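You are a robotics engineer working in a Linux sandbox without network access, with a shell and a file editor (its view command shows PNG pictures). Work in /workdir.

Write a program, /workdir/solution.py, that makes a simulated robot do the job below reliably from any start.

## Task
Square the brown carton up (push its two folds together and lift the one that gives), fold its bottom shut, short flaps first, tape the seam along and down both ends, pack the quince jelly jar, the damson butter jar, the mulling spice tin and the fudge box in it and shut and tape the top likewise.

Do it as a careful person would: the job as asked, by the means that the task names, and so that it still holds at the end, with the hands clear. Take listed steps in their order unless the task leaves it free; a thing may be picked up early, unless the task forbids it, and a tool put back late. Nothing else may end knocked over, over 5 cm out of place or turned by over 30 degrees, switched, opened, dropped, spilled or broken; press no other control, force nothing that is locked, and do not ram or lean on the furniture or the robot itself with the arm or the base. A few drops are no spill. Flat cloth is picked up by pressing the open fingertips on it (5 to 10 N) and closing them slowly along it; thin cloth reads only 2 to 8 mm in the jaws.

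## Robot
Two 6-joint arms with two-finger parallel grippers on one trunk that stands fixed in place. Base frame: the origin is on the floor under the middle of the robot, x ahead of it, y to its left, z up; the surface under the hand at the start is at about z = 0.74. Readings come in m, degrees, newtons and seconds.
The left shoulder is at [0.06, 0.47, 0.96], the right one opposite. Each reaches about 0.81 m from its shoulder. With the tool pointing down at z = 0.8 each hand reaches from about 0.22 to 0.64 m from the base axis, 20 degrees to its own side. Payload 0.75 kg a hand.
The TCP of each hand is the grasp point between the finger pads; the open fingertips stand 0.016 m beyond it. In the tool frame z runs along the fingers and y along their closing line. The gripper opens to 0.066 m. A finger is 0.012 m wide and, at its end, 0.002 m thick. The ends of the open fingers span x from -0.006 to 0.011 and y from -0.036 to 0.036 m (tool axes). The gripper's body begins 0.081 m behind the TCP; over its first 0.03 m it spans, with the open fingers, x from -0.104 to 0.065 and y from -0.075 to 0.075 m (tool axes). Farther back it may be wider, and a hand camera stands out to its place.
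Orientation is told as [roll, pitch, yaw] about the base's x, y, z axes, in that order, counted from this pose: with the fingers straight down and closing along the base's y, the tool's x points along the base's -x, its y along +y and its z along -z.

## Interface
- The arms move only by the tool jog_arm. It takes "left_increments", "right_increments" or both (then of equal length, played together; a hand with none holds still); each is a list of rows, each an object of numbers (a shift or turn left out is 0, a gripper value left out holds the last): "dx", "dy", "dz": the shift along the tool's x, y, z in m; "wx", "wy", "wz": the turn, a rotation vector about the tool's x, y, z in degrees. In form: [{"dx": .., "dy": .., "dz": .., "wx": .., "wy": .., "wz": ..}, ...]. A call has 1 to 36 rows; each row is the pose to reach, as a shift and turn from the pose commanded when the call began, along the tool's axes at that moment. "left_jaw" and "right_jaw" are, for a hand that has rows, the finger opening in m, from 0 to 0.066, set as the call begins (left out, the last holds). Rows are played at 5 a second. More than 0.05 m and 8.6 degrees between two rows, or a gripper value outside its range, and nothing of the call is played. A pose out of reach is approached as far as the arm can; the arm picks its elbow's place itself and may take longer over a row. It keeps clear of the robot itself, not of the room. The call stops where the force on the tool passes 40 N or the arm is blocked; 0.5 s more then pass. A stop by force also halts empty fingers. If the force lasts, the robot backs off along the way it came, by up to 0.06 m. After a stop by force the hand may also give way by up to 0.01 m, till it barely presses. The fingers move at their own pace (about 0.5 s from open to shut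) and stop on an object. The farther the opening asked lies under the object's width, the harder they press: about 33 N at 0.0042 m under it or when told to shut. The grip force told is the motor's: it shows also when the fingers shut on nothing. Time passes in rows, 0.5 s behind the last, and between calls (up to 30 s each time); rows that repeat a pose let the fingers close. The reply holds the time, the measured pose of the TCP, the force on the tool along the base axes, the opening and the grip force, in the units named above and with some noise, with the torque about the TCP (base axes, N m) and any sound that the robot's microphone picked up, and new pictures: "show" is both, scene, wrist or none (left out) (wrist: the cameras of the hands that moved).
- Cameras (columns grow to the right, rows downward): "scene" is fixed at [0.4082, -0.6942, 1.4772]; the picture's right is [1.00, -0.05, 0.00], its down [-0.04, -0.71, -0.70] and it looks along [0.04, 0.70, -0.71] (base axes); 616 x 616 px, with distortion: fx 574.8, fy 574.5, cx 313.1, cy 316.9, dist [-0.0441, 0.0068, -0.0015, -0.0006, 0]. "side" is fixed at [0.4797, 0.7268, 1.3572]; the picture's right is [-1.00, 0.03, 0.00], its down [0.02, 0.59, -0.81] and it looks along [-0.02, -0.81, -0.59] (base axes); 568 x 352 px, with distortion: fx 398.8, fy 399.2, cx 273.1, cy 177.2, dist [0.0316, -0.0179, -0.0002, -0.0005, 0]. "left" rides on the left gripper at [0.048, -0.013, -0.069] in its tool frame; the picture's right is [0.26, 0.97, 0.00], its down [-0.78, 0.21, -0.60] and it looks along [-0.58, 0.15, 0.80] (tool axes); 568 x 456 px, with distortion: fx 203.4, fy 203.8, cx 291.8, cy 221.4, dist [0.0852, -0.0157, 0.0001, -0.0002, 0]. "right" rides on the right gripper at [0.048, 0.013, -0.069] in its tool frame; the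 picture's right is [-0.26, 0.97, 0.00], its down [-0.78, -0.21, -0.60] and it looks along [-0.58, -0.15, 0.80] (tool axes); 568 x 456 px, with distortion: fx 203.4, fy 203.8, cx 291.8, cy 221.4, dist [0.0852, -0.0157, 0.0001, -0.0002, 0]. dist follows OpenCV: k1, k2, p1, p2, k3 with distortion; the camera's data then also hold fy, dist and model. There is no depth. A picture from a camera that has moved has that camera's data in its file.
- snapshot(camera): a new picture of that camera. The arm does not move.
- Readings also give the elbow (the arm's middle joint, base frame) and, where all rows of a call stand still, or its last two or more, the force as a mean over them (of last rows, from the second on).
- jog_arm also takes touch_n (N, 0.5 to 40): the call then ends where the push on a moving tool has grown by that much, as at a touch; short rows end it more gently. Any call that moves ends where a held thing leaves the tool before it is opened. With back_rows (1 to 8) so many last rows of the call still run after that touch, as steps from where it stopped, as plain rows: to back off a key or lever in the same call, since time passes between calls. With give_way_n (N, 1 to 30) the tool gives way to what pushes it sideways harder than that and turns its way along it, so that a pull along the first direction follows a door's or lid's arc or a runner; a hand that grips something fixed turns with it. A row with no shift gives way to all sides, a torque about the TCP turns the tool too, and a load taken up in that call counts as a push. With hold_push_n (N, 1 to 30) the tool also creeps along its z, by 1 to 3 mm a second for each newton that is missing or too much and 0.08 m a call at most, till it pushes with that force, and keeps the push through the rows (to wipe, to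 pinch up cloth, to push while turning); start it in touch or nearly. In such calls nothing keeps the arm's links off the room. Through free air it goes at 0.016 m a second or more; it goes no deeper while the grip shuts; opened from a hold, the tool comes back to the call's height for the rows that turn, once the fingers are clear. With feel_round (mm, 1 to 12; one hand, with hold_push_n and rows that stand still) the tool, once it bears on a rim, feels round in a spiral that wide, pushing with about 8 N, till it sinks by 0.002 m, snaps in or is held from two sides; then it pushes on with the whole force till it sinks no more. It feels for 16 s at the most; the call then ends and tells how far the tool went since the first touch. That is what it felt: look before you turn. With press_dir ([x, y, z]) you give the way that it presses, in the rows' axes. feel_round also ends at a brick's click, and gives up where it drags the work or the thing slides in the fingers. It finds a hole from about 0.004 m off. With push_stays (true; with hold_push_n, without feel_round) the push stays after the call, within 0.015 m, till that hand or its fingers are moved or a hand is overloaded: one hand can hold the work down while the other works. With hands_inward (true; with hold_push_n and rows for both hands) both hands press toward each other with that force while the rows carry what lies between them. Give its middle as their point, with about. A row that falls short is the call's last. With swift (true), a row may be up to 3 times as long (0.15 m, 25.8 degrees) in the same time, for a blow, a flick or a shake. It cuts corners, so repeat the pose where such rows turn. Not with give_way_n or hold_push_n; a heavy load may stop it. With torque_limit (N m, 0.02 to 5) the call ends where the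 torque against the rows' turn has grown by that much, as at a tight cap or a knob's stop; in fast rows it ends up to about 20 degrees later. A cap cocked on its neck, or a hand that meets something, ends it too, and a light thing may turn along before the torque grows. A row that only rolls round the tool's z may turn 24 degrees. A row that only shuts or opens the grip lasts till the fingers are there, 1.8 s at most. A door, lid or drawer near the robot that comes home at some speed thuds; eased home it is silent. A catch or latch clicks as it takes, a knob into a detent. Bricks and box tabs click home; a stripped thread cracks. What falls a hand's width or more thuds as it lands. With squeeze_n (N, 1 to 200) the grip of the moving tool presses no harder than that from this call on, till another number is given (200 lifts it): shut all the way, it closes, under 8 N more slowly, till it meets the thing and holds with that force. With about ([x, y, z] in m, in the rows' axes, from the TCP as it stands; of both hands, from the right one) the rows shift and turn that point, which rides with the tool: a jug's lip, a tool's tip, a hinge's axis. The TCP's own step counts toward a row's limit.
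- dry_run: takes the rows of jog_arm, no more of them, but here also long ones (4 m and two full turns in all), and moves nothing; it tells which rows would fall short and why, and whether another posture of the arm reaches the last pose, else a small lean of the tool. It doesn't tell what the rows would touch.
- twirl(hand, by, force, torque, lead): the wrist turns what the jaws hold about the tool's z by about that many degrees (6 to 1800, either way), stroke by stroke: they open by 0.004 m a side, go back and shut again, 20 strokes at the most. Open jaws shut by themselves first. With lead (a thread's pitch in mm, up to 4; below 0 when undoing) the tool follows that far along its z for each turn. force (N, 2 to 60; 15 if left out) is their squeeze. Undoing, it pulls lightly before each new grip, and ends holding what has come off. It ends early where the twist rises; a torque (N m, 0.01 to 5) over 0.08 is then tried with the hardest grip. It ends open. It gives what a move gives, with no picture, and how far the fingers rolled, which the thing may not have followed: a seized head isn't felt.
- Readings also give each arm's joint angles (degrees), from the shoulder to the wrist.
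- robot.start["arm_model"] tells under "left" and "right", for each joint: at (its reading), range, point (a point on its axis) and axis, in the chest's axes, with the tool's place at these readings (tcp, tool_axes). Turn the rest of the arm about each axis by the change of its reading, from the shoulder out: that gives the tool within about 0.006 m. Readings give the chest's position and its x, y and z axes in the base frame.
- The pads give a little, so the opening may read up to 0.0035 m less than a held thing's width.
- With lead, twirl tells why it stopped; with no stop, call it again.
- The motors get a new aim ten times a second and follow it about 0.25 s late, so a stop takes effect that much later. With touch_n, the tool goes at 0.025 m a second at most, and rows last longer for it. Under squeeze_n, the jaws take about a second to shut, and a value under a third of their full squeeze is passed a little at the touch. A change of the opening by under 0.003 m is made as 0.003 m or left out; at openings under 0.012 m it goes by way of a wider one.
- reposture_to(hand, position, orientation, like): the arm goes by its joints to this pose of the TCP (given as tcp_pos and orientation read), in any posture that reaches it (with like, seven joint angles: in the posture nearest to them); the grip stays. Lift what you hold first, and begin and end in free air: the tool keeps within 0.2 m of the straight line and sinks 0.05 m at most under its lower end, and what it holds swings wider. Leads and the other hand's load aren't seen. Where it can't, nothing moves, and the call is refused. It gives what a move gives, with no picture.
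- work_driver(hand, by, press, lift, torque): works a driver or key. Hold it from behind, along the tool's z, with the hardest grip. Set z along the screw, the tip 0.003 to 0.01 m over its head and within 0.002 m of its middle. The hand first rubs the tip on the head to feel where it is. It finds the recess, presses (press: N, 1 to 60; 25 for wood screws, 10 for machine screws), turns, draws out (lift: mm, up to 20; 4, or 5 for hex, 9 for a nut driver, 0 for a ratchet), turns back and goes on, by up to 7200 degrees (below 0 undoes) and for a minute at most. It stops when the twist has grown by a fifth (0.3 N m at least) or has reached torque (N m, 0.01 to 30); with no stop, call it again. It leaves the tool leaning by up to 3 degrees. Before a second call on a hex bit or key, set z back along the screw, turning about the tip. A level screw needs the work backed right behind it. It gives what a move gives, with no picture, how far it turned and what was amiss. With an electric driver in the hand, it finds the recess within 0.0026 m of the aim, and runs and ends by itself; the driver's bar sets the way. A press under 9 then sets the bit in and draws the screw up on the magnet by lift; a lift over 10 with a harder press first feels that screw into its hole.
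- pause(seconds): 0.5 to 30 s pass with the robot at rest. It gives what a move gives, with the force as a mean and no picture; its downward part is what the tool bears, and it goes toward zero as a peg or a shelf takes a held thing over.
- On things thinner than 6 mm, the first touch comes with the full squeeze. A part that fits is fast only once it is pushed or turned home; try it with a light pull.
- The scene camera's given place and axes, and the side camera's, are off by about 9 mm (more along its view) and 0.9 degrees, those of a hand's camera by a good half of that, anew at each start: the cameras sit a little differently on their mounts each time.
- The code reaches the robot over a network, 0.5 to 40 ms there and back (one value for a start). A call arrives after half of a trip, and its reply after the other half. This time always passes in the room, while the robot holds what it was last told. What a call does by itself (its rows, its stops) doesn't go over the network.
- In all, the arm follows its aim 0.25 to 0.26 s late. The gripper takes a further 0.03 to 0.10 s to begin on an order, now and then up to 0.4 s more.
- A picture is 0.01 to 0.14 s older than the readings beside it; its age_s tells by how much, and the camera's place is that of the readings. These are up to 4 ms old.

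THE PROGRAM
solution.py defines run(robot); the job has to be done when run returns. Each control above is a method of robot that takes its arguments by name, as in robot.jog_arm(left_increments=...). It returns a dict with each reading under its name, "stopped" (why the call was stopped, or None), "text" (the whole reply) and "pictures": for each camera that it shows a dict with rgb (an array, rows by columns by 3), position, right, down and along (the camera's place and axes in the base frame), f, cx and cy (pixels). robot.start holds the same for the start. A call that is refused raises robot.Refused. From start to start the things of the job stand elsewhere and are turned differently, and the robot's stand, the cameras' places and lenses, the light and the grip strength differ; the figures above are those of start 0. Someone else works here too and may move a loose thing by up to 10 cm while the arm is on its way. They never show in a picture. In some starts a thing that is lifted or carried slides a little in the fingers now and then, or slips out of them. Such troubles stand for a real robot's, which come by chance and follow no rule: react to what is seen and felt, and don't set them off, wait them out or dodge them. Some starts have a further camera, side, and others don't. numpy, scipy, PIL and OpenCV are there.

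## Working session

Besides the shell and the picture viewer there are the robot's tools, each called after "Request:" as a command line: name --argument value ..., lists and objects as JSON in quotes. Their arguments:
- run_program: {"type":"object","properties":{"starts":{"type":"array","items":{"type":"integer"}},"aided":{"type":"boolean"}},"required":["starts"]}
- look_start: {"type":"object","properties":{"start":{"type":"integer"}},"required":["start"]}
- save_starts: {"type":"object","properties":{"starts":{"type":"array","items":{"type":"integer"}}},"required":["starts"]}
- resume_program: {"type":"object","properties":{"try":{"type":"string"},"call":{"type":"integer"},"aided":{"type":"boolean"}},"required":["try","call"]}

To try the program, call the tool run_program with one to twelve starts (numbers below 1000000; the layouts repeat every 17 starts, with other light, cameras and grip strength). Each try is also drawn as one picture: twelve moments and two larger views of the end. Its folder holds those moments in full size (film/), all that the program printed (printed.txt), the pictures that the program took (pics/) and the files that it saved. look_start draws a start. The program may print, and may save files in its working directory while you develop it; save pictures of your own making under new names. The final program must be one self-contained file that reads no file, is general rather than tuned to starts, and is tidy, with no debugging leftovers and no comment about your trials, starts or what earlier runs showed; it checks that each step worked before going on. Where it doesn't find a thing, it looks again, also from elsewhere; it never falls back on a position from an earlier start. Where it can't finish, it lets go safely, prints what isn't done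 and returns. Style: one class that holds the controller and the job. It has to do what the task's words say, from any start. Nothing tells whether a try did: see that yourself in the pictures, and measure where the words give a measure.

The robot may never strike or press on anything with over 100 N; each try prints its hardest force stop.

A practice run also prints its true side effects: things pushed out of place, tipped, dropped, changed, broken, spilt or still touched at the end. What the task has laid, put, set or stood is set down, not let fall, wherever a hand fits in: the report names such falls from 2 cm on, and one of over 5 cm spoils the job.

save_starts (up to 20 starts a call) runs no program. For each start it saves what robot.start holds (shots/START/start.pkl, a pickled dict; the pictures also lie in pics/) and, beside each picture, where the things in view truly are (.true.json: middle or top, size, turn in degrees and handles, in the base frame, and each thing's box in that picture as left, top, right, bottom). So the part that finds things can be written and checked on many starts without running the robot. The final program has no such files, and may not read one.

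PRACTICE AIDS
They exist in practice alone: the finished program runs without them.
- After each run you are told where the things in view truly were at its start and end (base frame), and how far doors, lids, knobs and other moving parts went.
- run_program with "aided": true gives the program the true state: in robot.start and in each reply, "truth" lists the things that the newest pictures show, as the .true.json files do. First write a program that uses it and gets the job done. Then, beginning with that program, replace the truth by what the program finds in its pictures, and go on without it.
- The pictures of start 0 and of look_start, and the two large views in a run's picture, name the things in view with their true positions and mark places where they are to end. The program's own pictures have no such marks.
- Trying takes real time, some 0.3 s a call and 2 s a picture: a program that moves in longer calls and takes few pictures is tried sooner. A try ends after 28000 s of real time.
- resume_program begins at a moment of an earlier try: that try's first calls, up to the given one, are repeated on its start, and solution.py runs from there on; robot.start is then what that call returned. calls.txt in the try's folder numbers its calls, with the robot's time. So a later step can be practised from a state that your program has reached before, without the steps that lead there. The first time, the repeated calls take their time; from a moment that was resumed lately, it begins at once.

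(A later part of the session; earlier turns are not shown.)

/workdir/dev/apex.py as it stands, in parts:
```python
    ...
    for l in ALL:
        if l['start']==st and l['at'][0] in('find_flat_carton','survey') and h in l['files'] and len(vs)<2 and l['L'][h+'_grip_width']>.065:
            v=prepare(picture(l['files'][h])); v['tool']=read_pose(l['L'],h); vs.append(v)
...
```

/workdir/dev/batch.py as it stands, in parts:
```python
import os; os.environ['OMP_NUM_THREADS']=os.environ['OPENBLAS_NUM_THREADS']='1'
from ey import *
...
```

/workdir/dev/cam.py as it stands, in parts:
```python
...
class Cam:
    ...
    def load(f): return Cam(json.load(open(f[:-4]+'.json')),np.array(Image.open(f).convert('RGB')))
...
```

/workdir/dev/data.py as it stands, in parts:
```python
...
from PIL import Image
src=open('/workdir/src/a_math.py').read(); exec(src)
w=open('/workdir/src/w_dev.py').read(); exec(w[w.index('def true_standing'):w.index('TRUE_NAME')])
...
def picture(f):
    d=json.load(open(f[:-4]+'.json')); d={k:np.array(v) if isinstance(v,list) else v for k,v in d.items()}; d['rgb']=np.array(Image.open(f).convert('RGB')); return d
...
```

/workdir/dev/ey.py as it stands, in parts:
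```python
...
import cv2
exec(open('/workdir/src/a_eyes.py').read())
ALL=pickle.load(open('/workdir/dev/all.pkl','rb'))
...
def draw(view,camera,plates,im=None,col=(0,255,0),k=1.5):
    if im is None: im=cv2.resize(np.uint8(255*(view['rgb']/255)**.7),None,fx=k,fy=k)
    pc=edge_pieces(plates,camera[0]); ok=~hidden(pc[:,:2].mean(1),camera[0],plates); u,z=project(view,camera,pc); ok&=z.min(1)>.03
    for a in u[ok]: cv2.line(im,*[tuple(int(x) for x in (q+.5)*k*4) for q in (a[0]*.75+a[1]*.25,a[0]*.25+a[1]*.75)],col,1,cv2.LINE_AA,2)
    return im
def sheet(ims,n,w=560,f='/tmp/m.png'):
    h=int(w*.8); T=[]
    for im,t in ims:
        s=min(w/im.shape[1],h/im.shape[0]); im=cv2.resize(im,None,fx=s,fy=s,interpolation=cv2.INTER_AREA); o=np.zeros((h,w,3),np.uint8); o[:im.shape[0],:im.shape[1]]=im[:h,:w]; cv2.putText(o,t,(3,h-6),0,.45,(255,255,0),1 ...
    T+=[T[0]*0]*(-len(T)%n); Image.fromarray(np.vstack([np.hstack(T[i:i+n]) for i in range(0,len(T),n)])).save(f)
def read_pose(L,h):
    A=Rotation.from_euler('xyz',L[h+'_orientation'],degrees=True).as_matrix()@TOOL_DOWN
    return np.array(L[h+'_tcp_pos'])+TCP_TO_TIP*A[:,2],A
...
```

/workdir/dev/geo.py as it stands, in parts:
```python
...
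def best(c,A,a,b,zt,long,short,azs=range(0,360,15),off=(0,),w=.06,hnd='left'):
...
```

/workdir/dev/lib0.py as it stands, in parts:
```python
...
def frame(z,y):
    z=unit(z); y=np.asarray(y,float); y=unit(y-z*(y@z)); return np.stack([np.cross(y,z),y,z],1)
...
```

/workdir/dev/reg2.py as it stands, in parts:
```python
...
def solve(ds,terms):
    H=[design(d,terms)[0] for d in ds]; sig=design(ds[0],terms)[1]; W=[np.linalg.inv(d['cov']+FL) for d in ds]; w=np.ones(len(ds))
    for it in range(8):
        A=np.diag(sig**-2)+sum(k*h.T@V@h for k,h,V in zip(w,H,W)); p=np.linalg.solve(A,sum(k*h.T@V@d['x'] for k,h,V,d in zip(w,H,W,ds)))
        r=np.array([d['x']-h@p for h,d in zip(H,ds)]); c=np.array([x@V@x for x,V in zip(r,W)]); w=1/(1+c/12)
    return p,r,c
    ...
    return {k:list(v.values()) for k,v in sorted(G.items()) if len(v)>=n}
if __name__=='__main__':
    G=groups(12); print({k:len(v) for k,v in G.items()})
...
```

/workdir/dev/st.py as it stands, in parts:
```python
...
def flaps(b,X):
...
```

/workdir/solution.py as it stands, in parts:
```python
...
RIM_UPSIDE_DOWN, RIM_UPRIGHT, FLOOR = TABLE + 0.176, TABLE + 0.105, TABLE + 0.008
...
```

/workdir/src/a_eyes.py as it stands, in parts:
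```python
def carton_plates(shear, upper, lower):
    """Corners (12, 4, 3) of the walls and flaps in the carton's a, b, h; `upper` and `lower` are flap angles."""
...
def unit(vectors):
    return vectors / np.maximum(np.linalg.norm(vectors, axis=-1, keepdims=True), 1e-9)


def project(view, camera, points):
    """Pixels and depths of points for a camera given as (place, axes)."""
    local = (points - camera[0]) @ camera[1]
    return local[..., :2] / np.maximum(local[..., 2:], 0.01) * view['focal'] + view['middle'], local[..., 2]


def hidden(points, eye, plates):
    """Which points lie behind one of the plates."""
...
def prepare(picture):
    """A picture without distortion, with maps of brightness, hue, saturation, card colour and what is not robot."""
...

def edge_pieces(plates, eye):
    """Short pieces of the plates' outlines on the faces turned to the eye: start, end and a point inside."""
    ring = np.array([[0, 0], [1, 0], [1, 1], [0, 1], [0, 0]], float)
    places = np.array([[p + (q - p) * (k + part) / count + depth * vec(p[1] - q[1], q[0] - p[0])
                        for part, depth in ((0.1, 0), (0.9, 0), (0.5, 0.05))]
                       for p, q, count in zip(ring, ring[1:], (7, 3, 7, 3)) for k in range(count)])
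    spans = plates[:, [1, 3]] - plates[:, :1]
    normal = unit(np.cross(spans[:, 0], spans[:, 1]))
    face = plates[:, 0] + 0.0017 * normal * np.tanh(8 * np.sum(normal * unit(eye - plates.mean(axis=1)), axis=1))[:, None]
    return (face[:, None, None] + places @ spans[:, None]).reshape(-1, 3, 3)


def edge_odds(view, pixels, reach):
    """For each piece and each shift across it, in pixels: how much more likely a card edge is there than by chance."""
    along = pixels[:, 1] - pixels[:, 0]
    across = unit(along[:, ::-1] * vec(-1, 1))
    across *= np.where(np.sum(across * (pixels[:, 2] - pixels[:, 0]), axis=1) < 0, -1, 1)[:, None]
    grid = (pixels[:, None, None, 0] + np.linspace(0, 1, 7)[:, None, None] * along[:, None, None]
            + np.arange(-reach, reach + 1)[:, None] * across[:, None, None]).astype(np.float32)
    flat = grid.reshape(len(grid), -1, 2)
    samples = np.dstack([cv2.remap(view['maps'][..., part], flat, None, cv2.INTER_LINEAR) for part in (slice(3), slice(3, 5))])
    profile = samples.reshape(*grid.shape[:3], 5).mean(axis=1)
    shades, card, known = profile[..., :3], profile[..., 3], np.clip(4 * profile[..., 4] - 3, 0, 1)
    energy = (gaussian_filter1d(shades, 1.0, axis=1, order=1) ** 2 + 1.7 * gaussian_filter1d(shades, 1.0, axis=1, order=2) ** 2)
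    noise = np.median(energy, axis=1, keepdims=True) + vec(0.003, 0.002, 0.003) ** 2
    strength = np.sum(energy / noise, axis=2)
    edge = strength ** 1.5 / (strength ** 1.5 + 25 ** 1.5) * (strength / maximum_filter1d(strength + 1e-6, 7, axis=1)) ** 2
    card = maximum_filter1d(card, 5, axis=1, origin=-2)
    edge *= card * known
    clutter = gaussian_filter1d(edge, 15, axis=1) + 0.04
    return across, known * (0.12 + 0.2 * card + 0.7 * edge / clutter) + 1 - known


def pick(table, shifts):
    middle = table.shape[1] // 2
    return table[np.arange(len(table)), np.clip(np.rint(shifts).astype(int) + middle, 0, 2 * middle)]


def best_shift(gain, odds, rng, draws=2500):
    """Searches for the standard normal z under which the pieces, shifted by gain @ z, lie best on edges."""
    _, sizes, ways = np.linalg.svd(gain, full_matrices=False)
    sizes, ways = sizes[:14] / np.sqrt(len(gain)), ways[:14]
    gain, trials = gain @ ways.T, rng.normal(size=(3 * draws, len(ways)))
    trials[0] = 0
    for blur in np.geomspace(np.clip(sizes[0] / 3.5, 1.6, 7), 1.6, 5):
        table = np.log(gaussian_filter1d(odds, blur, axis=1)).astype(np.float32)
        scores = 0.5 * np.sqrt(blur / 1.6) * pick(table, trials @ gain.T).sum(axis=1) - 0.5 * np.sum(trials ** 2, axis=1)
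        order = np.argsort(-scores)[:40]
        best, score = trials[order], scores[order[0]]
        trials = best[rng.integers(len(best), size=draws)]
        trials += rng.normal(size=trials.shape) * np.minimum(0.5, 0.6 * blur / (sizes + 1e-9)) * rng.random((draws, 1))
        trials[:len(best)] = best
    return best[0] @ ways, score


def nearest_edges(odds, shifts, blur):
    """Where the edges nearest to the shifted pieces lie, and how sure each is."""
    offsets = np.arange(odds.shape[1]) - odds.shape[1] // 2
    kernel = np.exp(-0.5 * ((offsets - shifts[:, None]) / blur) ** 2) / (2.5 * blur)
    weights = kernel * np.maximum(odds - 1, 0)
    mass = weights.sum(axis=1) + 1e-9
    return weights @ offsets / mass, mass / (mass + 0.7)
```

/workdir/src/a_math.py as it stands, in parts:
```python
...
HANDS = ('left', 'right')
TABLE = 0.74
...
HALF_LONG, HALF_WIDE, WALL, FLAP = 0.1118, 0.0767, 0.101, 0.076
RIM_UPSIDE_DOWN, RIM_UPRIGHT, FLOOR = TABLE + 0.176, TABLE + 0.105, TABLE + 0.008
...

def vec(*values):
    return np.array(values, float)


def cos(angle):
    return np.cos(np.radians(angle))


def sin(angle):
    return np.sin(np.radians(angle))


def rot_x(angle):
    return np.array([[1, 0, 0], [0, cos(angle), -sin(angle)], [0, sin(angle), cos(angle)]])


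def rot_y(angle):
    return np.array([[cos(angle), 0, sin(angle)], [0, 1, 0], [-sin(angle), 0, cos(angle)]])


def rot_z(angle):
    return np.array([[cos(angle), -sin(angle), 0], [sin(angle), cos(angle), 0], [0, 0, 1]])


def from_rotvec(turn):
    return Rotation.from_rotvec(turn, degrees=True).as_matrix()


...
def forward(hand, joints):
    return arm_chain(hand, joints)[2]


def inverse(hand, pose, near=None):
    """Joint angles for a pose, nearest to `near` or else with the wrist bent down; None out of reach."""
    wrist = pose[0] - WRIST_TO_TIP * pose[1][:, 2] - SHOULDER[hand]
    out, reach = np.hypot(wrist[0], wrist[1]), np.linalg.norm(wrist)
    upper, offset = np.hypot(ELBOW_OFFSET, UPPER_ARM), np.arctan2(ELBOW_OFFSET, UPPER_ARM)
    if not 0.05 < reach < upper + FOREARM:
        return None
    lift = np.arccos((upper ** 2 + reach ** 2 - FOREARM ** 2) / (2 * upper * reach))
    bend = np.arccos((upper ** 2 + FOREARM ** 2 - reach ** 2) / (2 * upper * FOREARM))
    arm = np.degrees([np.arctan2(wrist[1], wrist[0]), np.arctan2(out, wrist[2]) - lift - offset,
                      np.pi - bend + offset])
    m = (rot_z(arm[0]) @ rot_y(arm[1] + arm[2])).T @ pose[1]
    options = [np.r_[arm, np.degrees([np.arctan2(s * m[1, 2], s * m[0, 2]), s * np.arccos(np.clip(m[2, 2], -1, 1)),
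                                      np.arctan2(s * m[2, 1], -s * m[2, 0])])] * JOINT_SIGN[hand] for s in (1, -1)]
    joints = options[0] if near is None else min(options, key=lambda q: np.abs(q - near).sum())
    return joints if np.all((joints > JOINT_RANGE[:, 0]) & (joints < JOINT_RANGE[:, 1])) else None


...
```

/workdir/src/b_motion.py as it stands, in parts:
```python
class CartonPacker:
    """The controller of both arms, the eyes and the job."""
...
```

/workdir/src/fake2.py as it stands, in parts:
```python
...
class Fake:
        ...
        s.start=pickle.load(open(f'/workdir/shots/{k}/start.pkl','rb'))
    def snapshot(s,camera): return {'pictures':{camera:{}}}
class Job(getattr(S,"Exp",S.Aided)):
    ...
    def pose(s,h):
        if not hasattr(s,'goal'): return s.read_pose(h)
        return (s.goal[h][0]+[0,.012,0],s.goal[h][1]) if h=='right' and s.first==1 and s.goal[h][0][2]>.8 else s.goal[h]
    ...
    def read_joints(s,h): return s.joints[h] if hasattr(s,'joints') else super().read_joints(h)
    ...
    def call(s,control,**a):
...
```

View /tmp/m.png

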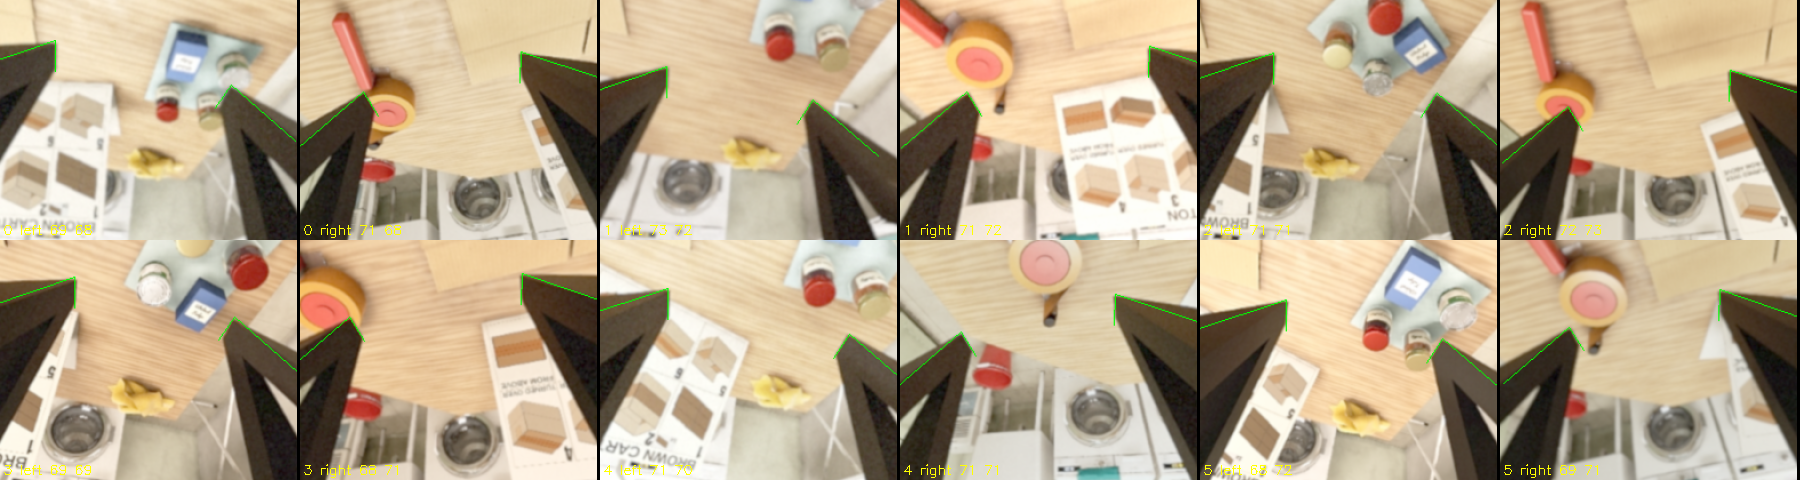

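```bash
cd /workdir/src; python3 - <<'E'
s=open('a_eyes.py').read()
a=s.index('def edge_pieces'); b=s.index('def edge_odds')
s=s[:a]+'''def outline_places():
    """Short pieces of a plate's outline, the hinge first: start, end and a point inside, in parts of its sides."""
    ring = np.array([[0, 0], [1, 0], [1, 1], [0, 1], [0, 0]], float)
    return np.array([[p + (q - p) * (k + part) / count + depth * vec(p[1] - q[1], q[0] - p[0])
                      for part, depth in ((0.1, 0), (0.9, 0), (0.5, 0.05))]
                     for p, q, count in zip(ring, ring[1:], (7, 3, 7, 3)) for k in range(count)])


OUTLINE = outline_places()


def edge_pieces(plates, eye=None):
    """The outlines' pieces in space, on the faces that are turned to the eye."""
    spans, corner = plates[:, [1, 3]] - plates[:, :1], plates[:, 0]
    if eye is not None:
        normal = unit(np.cross(spans[:, 0], spans[:, 1]))
        corner = corner + 0.0017 * normal * np.tanh(8 * np.sum(normal * unit(eye - plates.mean(axis=1)), axis=1))[:, None]
    return (corner[:, None, None] + OUTLINE @ spans[:, None]).reshape(-1, 3, 3)


def pieces_in_view(view, camera, pieces, plates, margin):
    """The pieces' pixels and depths, and which of them the camera can see past the plates."""
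    pixels, depth = project(view, camera, pieces)
    size = vec(*view['rgb'].shape[1::-1])
    seen = ((depth.min(axis=1) > 0.04) & np.all(np.abs(pixels[:, 2] - size / 2) < size / 2 + margin, axis=1)
            & (np.linalg.norm(pixels[:, 0] - pixels[:, 1], axis=1) > 3))
    seen[seen] = ~hidden(pieces[seen, :2].mean(axis=1), camera[0], plates)
    return pixels, depth[:, 2], seen


'''+s[b:]
s+='''

def find_corner(bright, pixels):
    """The pixel near pixels[0] where a dark wedge, with sides toward the other two pixels, ends; and its contrast."""
    grid = np.mgrid[-14:15, -14:15].T
    near = np.linalg.norm(grid, axis=2) < 14.5
    inside = np.all(grid @ np.linalg.inv(pixels[1:] - pixels[0]) >= 0, axis=2)
    rim = near & ~inside & (cv2.dilate(np.uint8(inside), np.ones((11, 11))) > 0)
    score = cv2.filter2D(np.clip(bright, 50, 130), -1, rim / rim.sum() - (inside & near) / (inside & near).sum())
    column, row = pixels[0].astype(int) - 40
    _, contrast, _, place = cv2.minMaxLoc(score[row:row + 81, column:column + 81])
    return vec(column, row) + place, contrast


def first_doubt():
    """The covariance of the state before anything is seen; the joints' errors partly cancel at the fingers."""
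    ties = np.eye(6)
    for first, second, tie in ((0, 3, -0.8), (1, 2, -0.55), (2, 4, -0.45)):
        ties[first, second] = ties[second, first] = tie
    joints = vec(1.1, 0.55, 0.65, 3.0, 1.5, 2.0)
    doubt = np.zeros((STATE_SIZE, STATE_SIZE))
    for name in CAMERAS:
        hand = name in HANDS
        doubt[MOUNT[name], MOUNT[name]] = np.diag(np.repeat((0.0045, 0.4) if hand else (0.007, 0.6), 3) ** 2)
        doubt[JOINTS[name], JOINTS[name]] = hand * ties * np.outer(joints, joints)
    return doubt
'''
open('a_eyes.py','w').write(s)
s=open('a_math.py').read()
s=s.replace('''

def vec(*values):''','''
# What the eyes estimate: the carton, and for each camera its mount's error, its wobble and its arm's joint errors
CAMERAS = ('scene', 'side', 'left', 'right')
X, Y, TURN, SHEAR, LIFT, TIP_A, TIP_B, FLAPS = *range(7), slice(7, 11)
MOUNT, WOBBLE, JOINTS = ({name: slice(first + 18 * k, first + 18 * k + 6) for k, name in enumerate(CAMERAS)} for first in (11, 17, 23))
STATE_SIZE = 11 + 18 * len(CAMERAS)


def vec(*values):''',1)
open('a_math.py','w').write(s)
E
cat > c_sight.py <<'E'

    # ---------------------------------------------------------------- seeing

    def init_sight(self):
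        self.cameras = [name for name in CAMERAS if name in self.robot.start['pictures']]
        self.state, self.doubt = np.zeros(STATE_SIZE), first_doubt()
        self.rng = np.random.default_rng(0)
        self.centre, self.turn, self.skew, self.rim, self.flaps = None, 0.0, 3.3 - 90, None, np.zeros(4)
        self.goods, self.gun = {}, None

    def view_of(self, name, picture):
        view = {**prepare(picture), 'name': name}
        if name in HANDS:
            view.update(joints=self.read_joints(name), tool=self.read_pose(name))
        return view

    def shoot(self, *names):
        return [self.view_of(name, self.call('snapshot', camera=name)['pictures'][name]) for name in names if name in self.cameras]

    def camera(self, view, state=None):
        """Where a view's camera truly is."""
        name, state = view['name'], self.state if state is None else state
        error, (place, axes) = state[MOUNT[name]] + state[WOBBLE[name]], view['camera']
        camera = place + axes @ error[:3], axes @ from_rotvec(error[3:])
        return corrected(name, view['joints'], state[JOINTS[name]], camera) if name in HANDS else camera

    def believe(self, state, doubt):
        """Takes over a new estimate; the hands' goals stay where the hands are."""
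        for hand in HANDS:
            change = state[JOINTS[hand]] - self.state[JOINTS[hand]]
            self.goal[hand] = corrected(hand, self.joints[hand], change, self.goal[hand])
            self.joints[hand] = self.joints[hand] + change
        self.state, self.doubt = state, doubt

    def calibrate_mount(self, views):
        """Finds how a hand's camera sits from the tips of its open fingers, which stay dark in all its views."""
        view, bright = views[0], np.max([view['rgb'].max(axis=2) for view in views], axis=0)
        part, (point, axes) = MOUNT[view['name']], view['tool']
        tips = point + (np.array([[0.0096, 0.0332, -0.001], [0.0096, 0.047, -0.031], [-0.004, 0.0322, -0.001]])
                        * np.array([[[1, 1, 1]], [[1, -1, 1]]])) @ axes.T

        def pixels(error):
            place, axes = view['camera']
            return project(view, (place + axes @ error[:3], axes @ from_rotvec(error[3:])), tips)[0]

        corners, contrasts = zip(*[find_corner(bright, finger) for finger in pixels(np.zeros(6))])
        error, prior = np.zeros(6), self.doubt[part, part]
        for _ in range(3):
            miss = (corners - pixels(error)[:, 0]).ravel()
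            gain = np.array([(pixels(error + nudge) - pixels(error))[:, 0].ravel() / 1e-4 for nudge in 1e-4 * np.eye(6)]).T
            weight = prior @ gain.T @ np.linalg.inv(gain @ prior @ gain.T + 0.8 ** 2 * np.eye(4))
            error = weight @ (miss + gain @ error)
        if min(contrasts) > 50 and np.abs(miss).max() < 2.2:
            self.state[part], self.doubt[part, part] = error, prior - weight @ gain @ prior

    def plates(self, state):
        """The carton's walls and flaps in the base frame."""
        shear, axes = state[SHEAR], rot_z(state[TURN]) @ rot_x(state[TIP_A]) @ rot_y(state[TIP_B])
        if self.rim is None:
            plates = carton_plates(shear, np.zeros(4), np.zeros(4)) + vec(HALF_WIDE * sin(shear), HALF_WIDE * cos(shear), WALL / 2)
            return vec(state[X], state[Y], TABLE + 0.002 + state[LIFT]) + plates[..., [2, 0, 1]] @ axes.T
        plates = carton_plates(shear, state[FLAPS], np.full(4, 90.0 if self.rim == RIM_UPRIGHT else 0.0))
        return vec(state[X], state[Y], self.rim + state[LIFT]) + plates @ axes.T

    def measure(self, views, state, root, wide):
        """The carton's visible edge pieces: their shifts per standard deviation, edge odds, noise and views."""
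        plates, nudges = self.plates(state), np.sqrt(np.sum(root ** 2, axis=1)) * 0.01 + 1e-9
        middles = edge_pieces(plates)[:, :2].mean(axis=1)
        moved = {k: edge_pieces(self.plates(state + nudges * (np.arange(STATE_SIZE) == k)))[:, :2].mean(axis=1) for k in range(11)}
        found = []
        for view in views:
            camera, name = self.camera(view, state), view['name']
            pixels, depth, seen = pieces_in_view(view, camera, edge_pieces(plates, camera[0]), plates, 50 if wide else 0)
            if seen.sum() < 4:
                continue
            here, shifts = project(view, camera, middles[seen])[0], np.zeros((STATE_SIZE, seen.sum(), 2))
            for k, points in moved.items():
                shifts[k] = (project(view, camera, points[seen])[0] - here) / nudges[k]
            for k in [*np.r_[MOUNT[name]], *(np.r_[JOINTS[name]] if name in HANDS else ())]:
                nudged = self.camera(view, state + nudges * (np.arange(STATE_SIZE) == k))
                shifts[k] = (project(view, nudged, middles[seen])[0] - here) / nudges[k]
            shifts[WOBBLE[name]] = shifts[MOUNT[name]]
            found.append((view, pixels[seen], np.einsum('kmc,kz->mcz', shifts, root), depth[seen]))
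        if not found:
            return None
        spread = max(np.median(np.linalg.norm(shifts, axis=(1, 2))) for _, _, shifts, _ in found)
        parts = []
        for view, pixels, shifts, depth in found:
            across, odds = edge_odds(view, pixels, int(np.clip(2.5 * spread, 24, 90)) if wide else 24)
            parts.append((np.einsum('mc,mcz->mz', across, shifts), odds, 1.6 * np.hypot(1.2, 0.0015 * view['focal'][0] / depth),
                          np.full(len(depth), CAMERAS.index(view['name']))))
        return [np.concatenate(column) for column in zip(*parts)]

    def scan_flaps(self, views, state, spread):
        """The angle at which each upper flap's outline fits best."""
        angles, plates, found = np.arange(-75, 121, 3.0), self.plates(state), []
        trials = np.array([self.plates(np.r_[state[:7], np.full(4, angle), state[11:]])[1::3] for angle in angles])
        for side in range(4):
            near = np.abs(angles - self.flaps[side]) < 4 * spread[side] + 3
            scores = -0.5 * ((angles[near] - self.flaps[side]) / spread[side]) ** 2
            for view in views:
                camera = self.camera(view, state)
                pieces = edge_pieces(trials[near, side], camera[0])
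                pixels, _, seen = pieces_in_view(view, camera, pieces, np.delete(plates, 1 + 3 * side, axis=0), 0)
                seen &= np.arange(len(seen)) % len(OUTLINE) >= 7
                if seen.any():
                    odds = gaussian_filter1d(edge_odds(view, pixels[seen], 14)[1], 2.2, axis=1)[:, 14]
                    scores += 0.7 * np.bincount(np.flatnonzero(seen) // len(OUTLINE), np.log(odds), len(scores))
            found.append(angles[near][np.argmax(scores)])
        return np.array(found)

    def fit_carton(self, views, state, doubt, flap_spread=None):
        """Fits the carton's edges in the views: the new state and covariance, and how well each camera agrees."""
        values, ways = np.linalg.eigh(doubt)
        root = (ways * np.sqrt(np.maximum(values, 0)))[:, values > 1e-12]
        z = np.zeros(root.shape[1])
        for width in (1, 0.35, 0, 0):
            if width == 0 and flap_spread is not None:
                now = state + root @ z
                state, flap_spread = np.r_[state[:7], state[FLAPS] + self.scan_flaps(views, now, flap_spread) - now[FLAPS], state[11:]], None
            measured = self.measure(views, state + root @ z, root, width == 1)
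            if measured is None:
                return state, doubt, np.zeros(len(CAMERAS))
            gain, odds, noise, cameras = measured
            step = width * best_shift(width * gain, odds, self.rng) if width else 0 * z
            for blur in (2.5, 2.0, 1.6):
                targets, sure = nearest_edges(odds, gain @ step, blur)
                weighted = gain.T * sure / noise ** 2
                information = np.eye(len(z)) + weighted @ gain
                step = np.linalg.solve(information, weighted @ targets - z)
            z = z + step
        agreement = np.log(pick(gaussian_filter1d(odds, 1.6, axis=1), gain @ step))
        return state + root @ z, root @ np.linalg.solve(information, root.T), np.bincount(cameras, agreement, len(CAMERAS))
E
python3 - <<'E'
s=open('/workdir/src/a_eyes.py').read()
s=s.replace("best, score = trials[order], scores[order[0]]","best = trials[order]").replace("return best[0] @ ways, score","return best[0] @ ways")
open('/workdir/src/a_eyes.py','w').write(s)
s=open('/workdir/src/a_math.py').read()
s=s.replace('''def inverse(hand''','''def corrected(hand, joints, errors, pose):
    """A pose that rides with the tool, after the joints have turned on by the errors."""
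    before, after = forward(hand, joints), forward(hand, joints + errors)
    turn = after[1] @ before[1].T
    return after[0] + turn @ (pose[0] - before[0]), turn @ pose[1]


def inverse(hand''',1)
open('/workdir/src/a_math.py','w').write(s)
E
sed -n 1,200p fake2.py
```

```text
"offline reach and clearance check of solution.py with an ideal robot"
import sys,os,json,pickle,importlib.util,numpy as np
sys.path.insert(0,'/workdir/dev'); import geo
from scipy.spatial import cKDTree
sp=importlib.util.spec_from_file_location('sol','/workdir/solution.py'); S=importlib.util.module_from_spec(sp); sp.loader.exec_module(S)
from scipy.spatial.transform import Rotation as Rot
np.set_printoptions(precision=3,suppress=True,linewidth=200)
GUN={0:(.543,-.572,-13),1:(.472,-.578,21),4:(.427,-.459,17)}
try: GUN.update({int(k):v for k,v in json.load(open('/workdir/src/guns.json')).items()})
except FileNotFoundError: pass
class Fake:
    def __init__(s,k):
        s.start=pickle.load(open(f'/workdir/shots/{k}/start.pkl','rb'))
    def snapshot(s,camera): return {'pictures':{camera:{}}}
class Job(getattr(S,"Exp",S.Aided)):
    def setup(s,k):
        s.k=k; s.warn={}; T={}
        for c in ('scene','side','left','right'):
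            try:
                for t in json.load(open(f'/workdir/shots/{k}/pics/000_{c}.true.json'))['things']: T[t['name']]=t
            except FileNotFoundError: pass
        s.T0=T; s.w={h:.066 for h in S.HANDS}; s.t=0; s.cx=T['brown carton']['centre'][0]; s.opened=False
    def flag(s,what,v):
        f=sys._getframe(1)
        while f.f_code.co_name in ('move','carry','drag','grip','feel','commands','flag','plan','<dictcomp>'): f=f.f_back
        key=(s.first,f.f_code.co_name,f.f_lineno,what); s.warn[key]=min(s.warn.get(key,1e9),round(v))
    def pose(s,h):
        if not hasattr(s,'goal'): return s.read_pose(h)
        return (s.goal[h][0]+[0,.012,0],s.goal[h][1]) if h=='right' and s.first==1 and s.goal[h][0][2]>.8 else s.goal[h]
    def lag(s,h): return np.array([0,0,-.01*(s.first in (5,16) and (S.rot_z(-s.turn)@(s.goal[h][0]-s.at(0,0,0)))[0]<-.16)])
    def read_joints(s,h): return s.joints[h] if hasattr(s,'joints') else super().read_joints(h)
    def width(s,h): return {2:.003,3:.003,8:.003,14:.003,4:.022,15:.022}.get(s.first,.052)
    def feel(s,steps,tries):
        n=1
        s.move(**{h:(s.goal[h][0]+(2 if s.first==1 else 4)*d,s.goal[h][1]) for h,d in steps.items()}); s.t+=2.5; return True
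    def squeeze(s,lag): s.t+=3; return -.01
    def call(s,control,**a):
        s.n+=1; s.log.append({})
        if control=='jog_arm':
            for h in S.HANDS:
                if h+'_jaw' in a: s.w[h]=a[h+'_jaw']
                if h+'_increments' in a:
                    r=np.array([[0]*6]+[list(x.values()) for x in a[h+'_increments']]); n=len(r)-1
                    assert np.linalg.norm(np.diff(r[:,:3],axis=0),axis=1).max()<.05,'row too long '+str(np.linalg.norm(np.diff(r[:,:3],axis=0),axis=1))+str(s.joints[h])
                    R=Rot.from_rotvec(r[:,3:],degrees=True); assert np.degrees((R[:-1].inv()*R[1:]).magnitude()).max()<8.6,'row turns too far'
            s.t+=n*.2+.55
        if control=='reposture_to': s.t+=2.5
        s.reading['time']=round(s.t,1); return {}
    def reach(s,h,pose,near):
        q=S.inverse(h,pose,near)
        if q is None:
            import lib0
            raise RuntimeError(f'{h} {pose[0]} z{pose[1][:,2]} q={lib0.ik(h,pose[0]-.016*pose[1][:,2],pose[1],near)}')
        return q
    def commands(s,h,path):
        r=super().commands(h,path); Q=np.array([s.joints[h]]+[c[1] for c in r]); s.cur=getattr(s,'cur',{}); s.cur[h]=path
        if s.first:
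            m=np.abs(np.diff(Q,axis=0)).max()
            if m>15: s.flag(h+' fast joint',-m)
        m=np.minimum(Q-S.JOINT_RANGE[:,0],S.JOINT_RANGE[:,1]-Q)
        if m.min()<6: s.flag(h+f' limit q{m.min(0).argmin()+1}',m.min())
        if Q[:,2].min()<24: s.flag(h+' stretched',Q[:,2].min())
        if np.abs(Q[:,4]).min()<12: s.flag(h+' wrist straight',np.abs(Q[:,4]).min())
        G=geo.hand(s.w[h])-[0,0,.016]; body=G[G[:,2]<-.05]
        for p,R in path:
            P=p+body@R.T
            d=P[:,2].min()-.74
            if d<.015: s.flag(h+' table',d*1000)
            d=np.hypot(np.maximum(P[:,0]-.18,0),np.maximum(P[:,2]-.833,0)).min()
            if d<.02: s.flag(h+' platform',d*1000)
            m=(np.abs(P[:,1]-s.T0['brown carton']['centre'][1]-.05)<.28)&(P[:,2]<1.05)
            d=((s.cx+.17-P[m,0])*.906+(P[m,2]-.74)*.42).min() if m.any() else 1
            if d<.02: s.flag(h+' leaflet',d*1000)
            P=p+G@R.T
            if s.gun is not None and s.first not in (4,5,6,15,16,17):
                U=(P-s.gun[0])@S.rot_z(s.gun[1])
                d=min(np.linalg.norm(np.maximum(np.abs(U-c)-e,0),axis=1).min() for c,e in (([-.085,-.0165,-.005],[.07,.02,.02]),([.065,0,0],[.088,.062,.029])))
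                if d<.015: s.flag(h+' gun',d*1000)
            for n,(c,y) in s.goods.items():
                if s.first>=9 and n==list(S.GOODS)[s.first-9 if s.first<13 else 0]: continue
                d=np.hypot(np.maximum(np.linalg.norm(P[:,:2]-c,axis=1)-(.036 if n[0]=='f' else .027),0),np.maximum(P[:,2]-.748-S.GOODS[n][1],0)).min()
                if d<.012: s.flag(h+' '+n,d*1000)
        return r
    def move(s,*a,**k):
        s.cur={}; old=dict(s.goal); S.CartonPacker.move(s,*a,**k)
        n=max(len(v) for v in s.cur.values()); P={h:s.cur.get(h,[old[h]]*n) for h in S.HANDS}
        for i in range(n):
            C=[P[h][i][0]+(geo.hand(s.w[h])-[0,0,.016])@P[h][i][1].T for h in S.HANDS]
            d=cKDTree(C[0]).query(C[1])[0].min()
            if d<.03: s.flag('hands',d*1000)
    def see_lying_carton(s,close=False):
        who=sys._getframe(1).f_code.co_name
        if s.first==0: s.centre,s.turn=np.array(s.T0['brown carton']['centre'][:2]),0
        if who=='centre_carton': s.centre=s.centre+sys._getframe(1).f_locals['way'][:2]
        if who=='square_up': s.opened=True
        s.opening=48 if s.opened else 2
    def see_standing_carton(s,close=False):
        if s.first==7: s.flaps[:]=0
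        if s.first==9: s.flaps[1]=-52
        if s.first==14 and sys._getframe(1).f_code.co_name=='shut_flaps': s.flaps[:]=0
        if s.first in (3,14) and sys._getframe(1).f_code.co_name=='hold_seam': s.flaps[1]=30
    def find_goods(s):
        if s.first==0: s.goods={k:(np.array(s.T0[n]['centre'][:2]),s.T0[n]['yaw']) for k,n in S.TRUE_NAME.items()}
    def find_gun(s):
        c=s.T0['brown carton']['centre']; g=GUN.get(s.k,(c[0]+.06,max(c[1]-.43,-.62),5)); s.gun=(np.array([g[0],g[1],.769]),g[2])
    def see_roller(s,*a,**k): pass
    def see_tape(s):
        if s.first==5: s.centre=s.at(float(os.environ.get('DA',.035)),0,0)[:2]
    def shoot(s,*a): return {}
os.makedirs('/tmp/fk',exist_ok=True); os.chdir('/tmp/fk'); W={}
for k in map(int,sys.argv[1:] or range(17)):
    j=Job(Fake(k)); j.setup(k)
    try: j.work(); print(k,'ok',round(j.t),end='; ')
    except Exception as e:
        import traceback; tb=[f for f in traceback.extract_tb(e.__traceback__) if f.name not in ('move','commands','reach','work','swinging_path','<module>','call')]
        print(k,'FAIL step',j.first,e,[(f.name,f.lineno) for f in tb])
    for key,v in j.warn.items(): W.setdefault(key,[]).append((k,v))
print()
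for key in sorted(W):
    v=W[key]; print(*key,':',' '.join(f'{a}:{b}' for a,b in v) if len(v)<6 else f'{len(v)} layouts, worst {min(v,key=lambda x:x[1])}')
```

```bash
cd /workdir/src; cat >> c_sight.py <<'E'

    def expectation(self, spread, still=False):
        """The state and covariance before a look; spread is that of the carton's place, turn, shear and flaps."""
        state, doubt = self.state.copy(), self.doubt.copy()
        state[:11] = *self.centre, self.turn, self.skew, 0, 0, 0, *self.flaps
        fresh = np.zeros(STATE_SIZE)
        fresh[:11] = spread[0], spread[0], spread[1], spread[2], 0.0012, 0.5, 0.5, *np.minimum(spread[3], 14) * np.ones(4)
        for name in CAMERAS:
            state[WOBBLE[name]], fresh[WOBBLE[name]] = 0, np.repeat((0.001, 0.3) if name in HANDS else (0.0006, 0.04), 3)
        kept = (fresh == 0) | (still & (np.arange(STATE_SIZE) < 4))
        return state, doubt * np.outer(kept, kept) + np.diag(fresh ** 2)

    def fit_one_by_one(self, views, state, doubt, flap_spread):
        """Fits the fixed cameras' views first and then each hand's, leaving out those that do not agree."""
        total = np.zeros(len(CAMERAS))
        for group in [[view for view in views if view['name'] not in HANDS]] + [[view] for view in views if view['name'] in HANDS]:
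            *fitted, agreement = self.fit_carton(group, state, doubt, flap_spread)
            if agreement.sum() > 18:
                (state, doubt), total = fitted, total + agreement
        return state, doubt, total

    def see_carton(self, spread=(0.012, 5, 2.5, 12), still=False, views=None):
        """Finds the carton near where it is expected, and learns the cameras' and the arms' errors from it."""
        views, fits = views or self.shoot(*CAMERAS), []
        flap_spread = None if self.rim is None else spread[3] * np.ones(4)
        for fit, widen in ((self.fit_carton, 1), (self.fit_one_by_one, 1), (self.fit_carton, 2.5), (self.fit_one_by_one, 2.5)):
            fits.append(fit(views, *self.expectation([widen * part for part in spread], still and widen == 1), flap_spread))
            state, doubt, agreement = max(fits, key=lambda fitted: fitted[2].sum())
            self.dbg = agreement, len(fits)
            if agreement.sum() > 70 and (len(fits) > 1 or self.arms_known(views)) and agreement.min() > -8:
                break
        if agreement.sum() < 35:
            return False
        self.believe(state, doubt)
        self.centre, self.turn, self.skew, self.flaps = state[:2].copy(), state[TURN], state[SHEAR], state[FLAPS].copy()
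        return True

    def arms_known(self, views):
        return all(np.trace(self.doubt[JOINTS[view['name']], JOINTS[view['name']]]) < 3 for view in views)
E
cd ../dev; cat > replay.py <<'E'
import os; os.environ['OMP_NUM_THREADS']=os.environ['OPENBLAS_NUM_THREADS']='1'
from ey import *
import time
cv2.setNumThreads(1); np.set_printoptions(precision=1,suppress=True,linewidth=220)
exec(open('/workdir/src/b_motion.py').read()+open('/workdir/src/c_sight.py').read())
class Robot: pass
def make(start):
    r=Robot(); r.start=pickle.load(open(f'/workdir/shots/{start}/start.pkl','rb')); return CartonPacker(r)
def views_of(j,l,skip=()):
    j.reading=l['L']; return [j.view_of(c,picture(l['files'][c])) for c in CAMERAS if c in l['files'] and c not in skip]
def replay(run,skip=(),show=()):
    LS=[l for l in ALL if l['run']==run]; j=make(LS[0]['start']); out=[]; ims=[]
    first=[j.view_of(c,j.robot.start['pictures'][c]) for c in j.cameras if c not in skip]
    for l in LS:
        if l['tag'] not in('lying','standing','tape') or not l['S']: continue
        S=l['S']; V=views_of(j,l,skip); t=time.time(); b=l['belief']; at=l['at'][0]
        if at=='find_flat_carton':
            for h in HANDS: j.calibrate_mount([v for v in first+V if v['name']==h])
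            j.centre=S['centre']+j.rng.normal(size=2)*.02; j.see_carton((.025,3,.5,1),views=first); ok=j.see_carton((.0005,.1,.1,1),still=True,views=V)
        elif S['kind']=='lying':
            if at=='square_up': j.skew=(65 if S['opening']>30 else 4)-90
            j.centre=S['centre']+j.rng.normal(size=2)*.012
            ok=j.see_carton((.015,5,8 if at=='square_up' else 2,1),views=V)
        else:
            j.rim=RIM_UPSIDE_DOWN if S['kind']=='down' else RIM_UPRIGHT; j.centre,j.turn=b['centre'],b['turn']; j.skew=S['skew']+j.rng.normal()*2
            j.flaps=np.array([S['flaps'].get(k,92) for k in range(4)])+j.rng.normal(size=4)*10
            ok=j.see_carton((.012,5,2.5,15),views=V)
        e=np.r_[(j.centre-S['centre'])*1000,j.turn-S['turn'],j.skew-(S['skew'] if 'skew' in S else S['opening']-90)]
        fe=[j.flaps[k]-S['flaps'].get(k,j.flaps[k]) for k in range(4)] if 'flaps' in S else [0]*4
        out.append((run,l['i'],at,ok,e,np.array(fe),j.dbg,time.time()-t,np.linalg.norm(b['centre']-S['centre'])*1000 if b['centre'] is not None else 0))
        if l['i'] in show: ims+=[(draw(v,j.camera(v),j.plates(j.state)),f"{l['i']} {v['name']}") for v in V]
    if ims: sheet(ims,len(V),480)
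    return out,[j.state[JOINTS[h]] for h in HANDS]
def line(o): return f"{o[0]} {o[1]:2} {o[2][:12]:12} {'' if o[3] else 'LOST'} e{o[4]} fl{o[5].round().astype(int)} ag{o[6][0].round().astype(int)} n{o[6][1]} {o[7]:.1f}s off{o[8]:.0f}"
if __name__=='__main__':
    out,q=replay(sys.argv[1],sys.argv[2].split(',') if len(sys.argv)>2 else (),[int(x) for x in sys.argv[3:]])
    for o in out: print(line(o))
    print(q)
E
time python3 replay.py 059_start1 side | sed -E 's/  +/ /g'
```

```text
059_start1 0 find_flat_ca e[ 2.3 0.5 -0.9 0.9] fl[0 0 0 0] ag[120 0 57 83] n2 2.0s off0
059_start1 3 push_folds e[-0.1 0.7 -0.6 0.2] fl[0 0 0 0] ag[83 0 60 21] n1 0.5s off0
059_start1 4 square_up e[ 0. 4.3 -0.5 -1.8] fl[0 0 0 0] ag[58 0 73 50] n1 0.4s off19
059_start1 5 stand_up e[-0.1 3.9 -0.4 -1.3] fl[0 0 0 0] ag[71 0 69 31] n1 0.4s off0
059_start1 6 stand_up e[-0.7 0.1 -0.1 0.7] fl[ 1 -2 1 0] ag[94 0 54 12] n1 0.6s off10
059_start1 7 shut_flaps e[-0.9 0.5 0.1 0.4] fl[ 1 -1 4 0] ag[117 0 52 74] n1 0.6s off17
059_start1 8 fold_short_f e[-1.7 0.8 -0.1 0. ] fl[ 0 1 7 -2] ag[112 0 42 0] n1 0.5s off0
059_start1 9 twist_left_f e[-0.8 2.8 -1.4 -0.6] fl[ 0 2 -5 -2] ag[79 0 20 21] n1 0.5s off13
059_start1 11 hold_seam e[-1.5 0.7 -0.5 0.6] fl[ 7 2 -10 15] ag[81 0 36 1] n1 0.5s off15
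059_start1 12 hold_seam e[-1.2 1. -0.7 0.8] fl[18 1 13 1] ag[100 0 18 52] n1 0.5s off2
059_start1 17 lay_tape e[-0.8 1.9 -0.5 0.8] fl[ -3 15 12 -14] ag[88 0 48 0] n2 1.3s off1
059_start1 19 turn_over e[-0.9 1.8 -0.4 1.1] fl[ 9 18 9 -14] ag[104 0 39 55] n1 0.7s off1
059_start1 20 slide_to_lan e[-0.9 1.7 -0.6 0.3] fl[ -4 -18 0 -14] ag[66 0 34 32] n1 0.6s off0
059_start1 21 roll_over e[ 1.5 0.4 -1.4 0.3] fl[ 1 -9 4 30] ag[33 0 4 6] n4 2.4s off3
059_start1 22 roll_over e[ 0.2 -1.4 -0.6 0.9] fl[5 1 2 2] ag[61 0 48 48] n1 0.6s off3
059_start1 23 spread_flaps e[ 0.3 0.1 -0.2 1.5] fl[ 2 -1 1 1] ag[84 0 63 84] n1 0.7s off0
059_start1 24 spread_flaps e[ 0.3 -0.3 -0.2 0.3] fl[-1 -3 1 -1] ag[18 0 56 73] n1 0.8s off14
059_start1 27 shift_sidewa e[-0.4 -1.9 0.6 0. ] fl[ 1 -3 0 1] ag[25 0 9 70] n1 0.6s off5
059_start1 28 place e[ 0.2 -0.1 -0.2 -0.2] fl[ 0 -2 0 0] ag[ 21 0 -15 75] n4 3.8s off0
059_start1 29 place e[ 0.1 -0.3 -0.2 -0.3] fl[ 0 -2 0 0] ag[23 0 51 66] n1 0.9s off0
059_start1 32 place e[ 0.4 0.3 -0.2 -0.3] fl[ 0 -1 1 -1] ag[24 0 -1 68] n1 1.0s off0
059_start1 33 place e[ 0.6 0. -0.1 0. ] fl[-1 -1 1 0] ag[23 0 52 59] n1 0.9s off0
059_start1 36 place e[0.5 0.4 0.2 0.1] fl[-2 -2 0 -1] ag[23 0 7 67] n1 0.9s off0
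059_start1 37 place e[ 0.2 -0. 0. -0.2] fl[ 0 -2 1 -1] ag[21 0 53 51] n1 0.9s off0
059_start1 40 place e[ 0.4 0.2 -0. -0.2] fl[-1 0 1 -1] ag[ 22 0 -10 55] n4 3.0s off0
059_start1 41 place e[-26.6 -4.4 -1.6 -2.7] fl[ 9 -2 -6 1] ag[42 0 0 0] n4 3.1s off0
059_start1 42 slide_to_top e[-0.7 1. 0.4 -1.1] fl[ 1 -2 1 -1] ag[25 0 38 49] n1 0.7s off0
059_start1 43 raise_long_f e[-2.4 1. 0.8 -0.4] fl[0 0 0 1] ag[52 0 54 60] n1 0.7s off13
059_start1 44 shut_flaps e[-1.9 2.1 1.8 -0.1] fl[2 0 0 1] ag[77 0 21 34] n1 0.6s off0
059_start1 45 fold_short_f e[-1.6 2. 0.6 -0.2] fl[3 0 2 0] ag[118 0 34 -1] n1 0.5s off0
[array([-0.4, 0.3, -0.8, -0.7, 2.7, -1.9]), array([ 1. , 0.1, -0.2, -1.4, -0.6, 0.3])]
real	0m35.164s
user	0m33.339s
sys	0m1.743s
```

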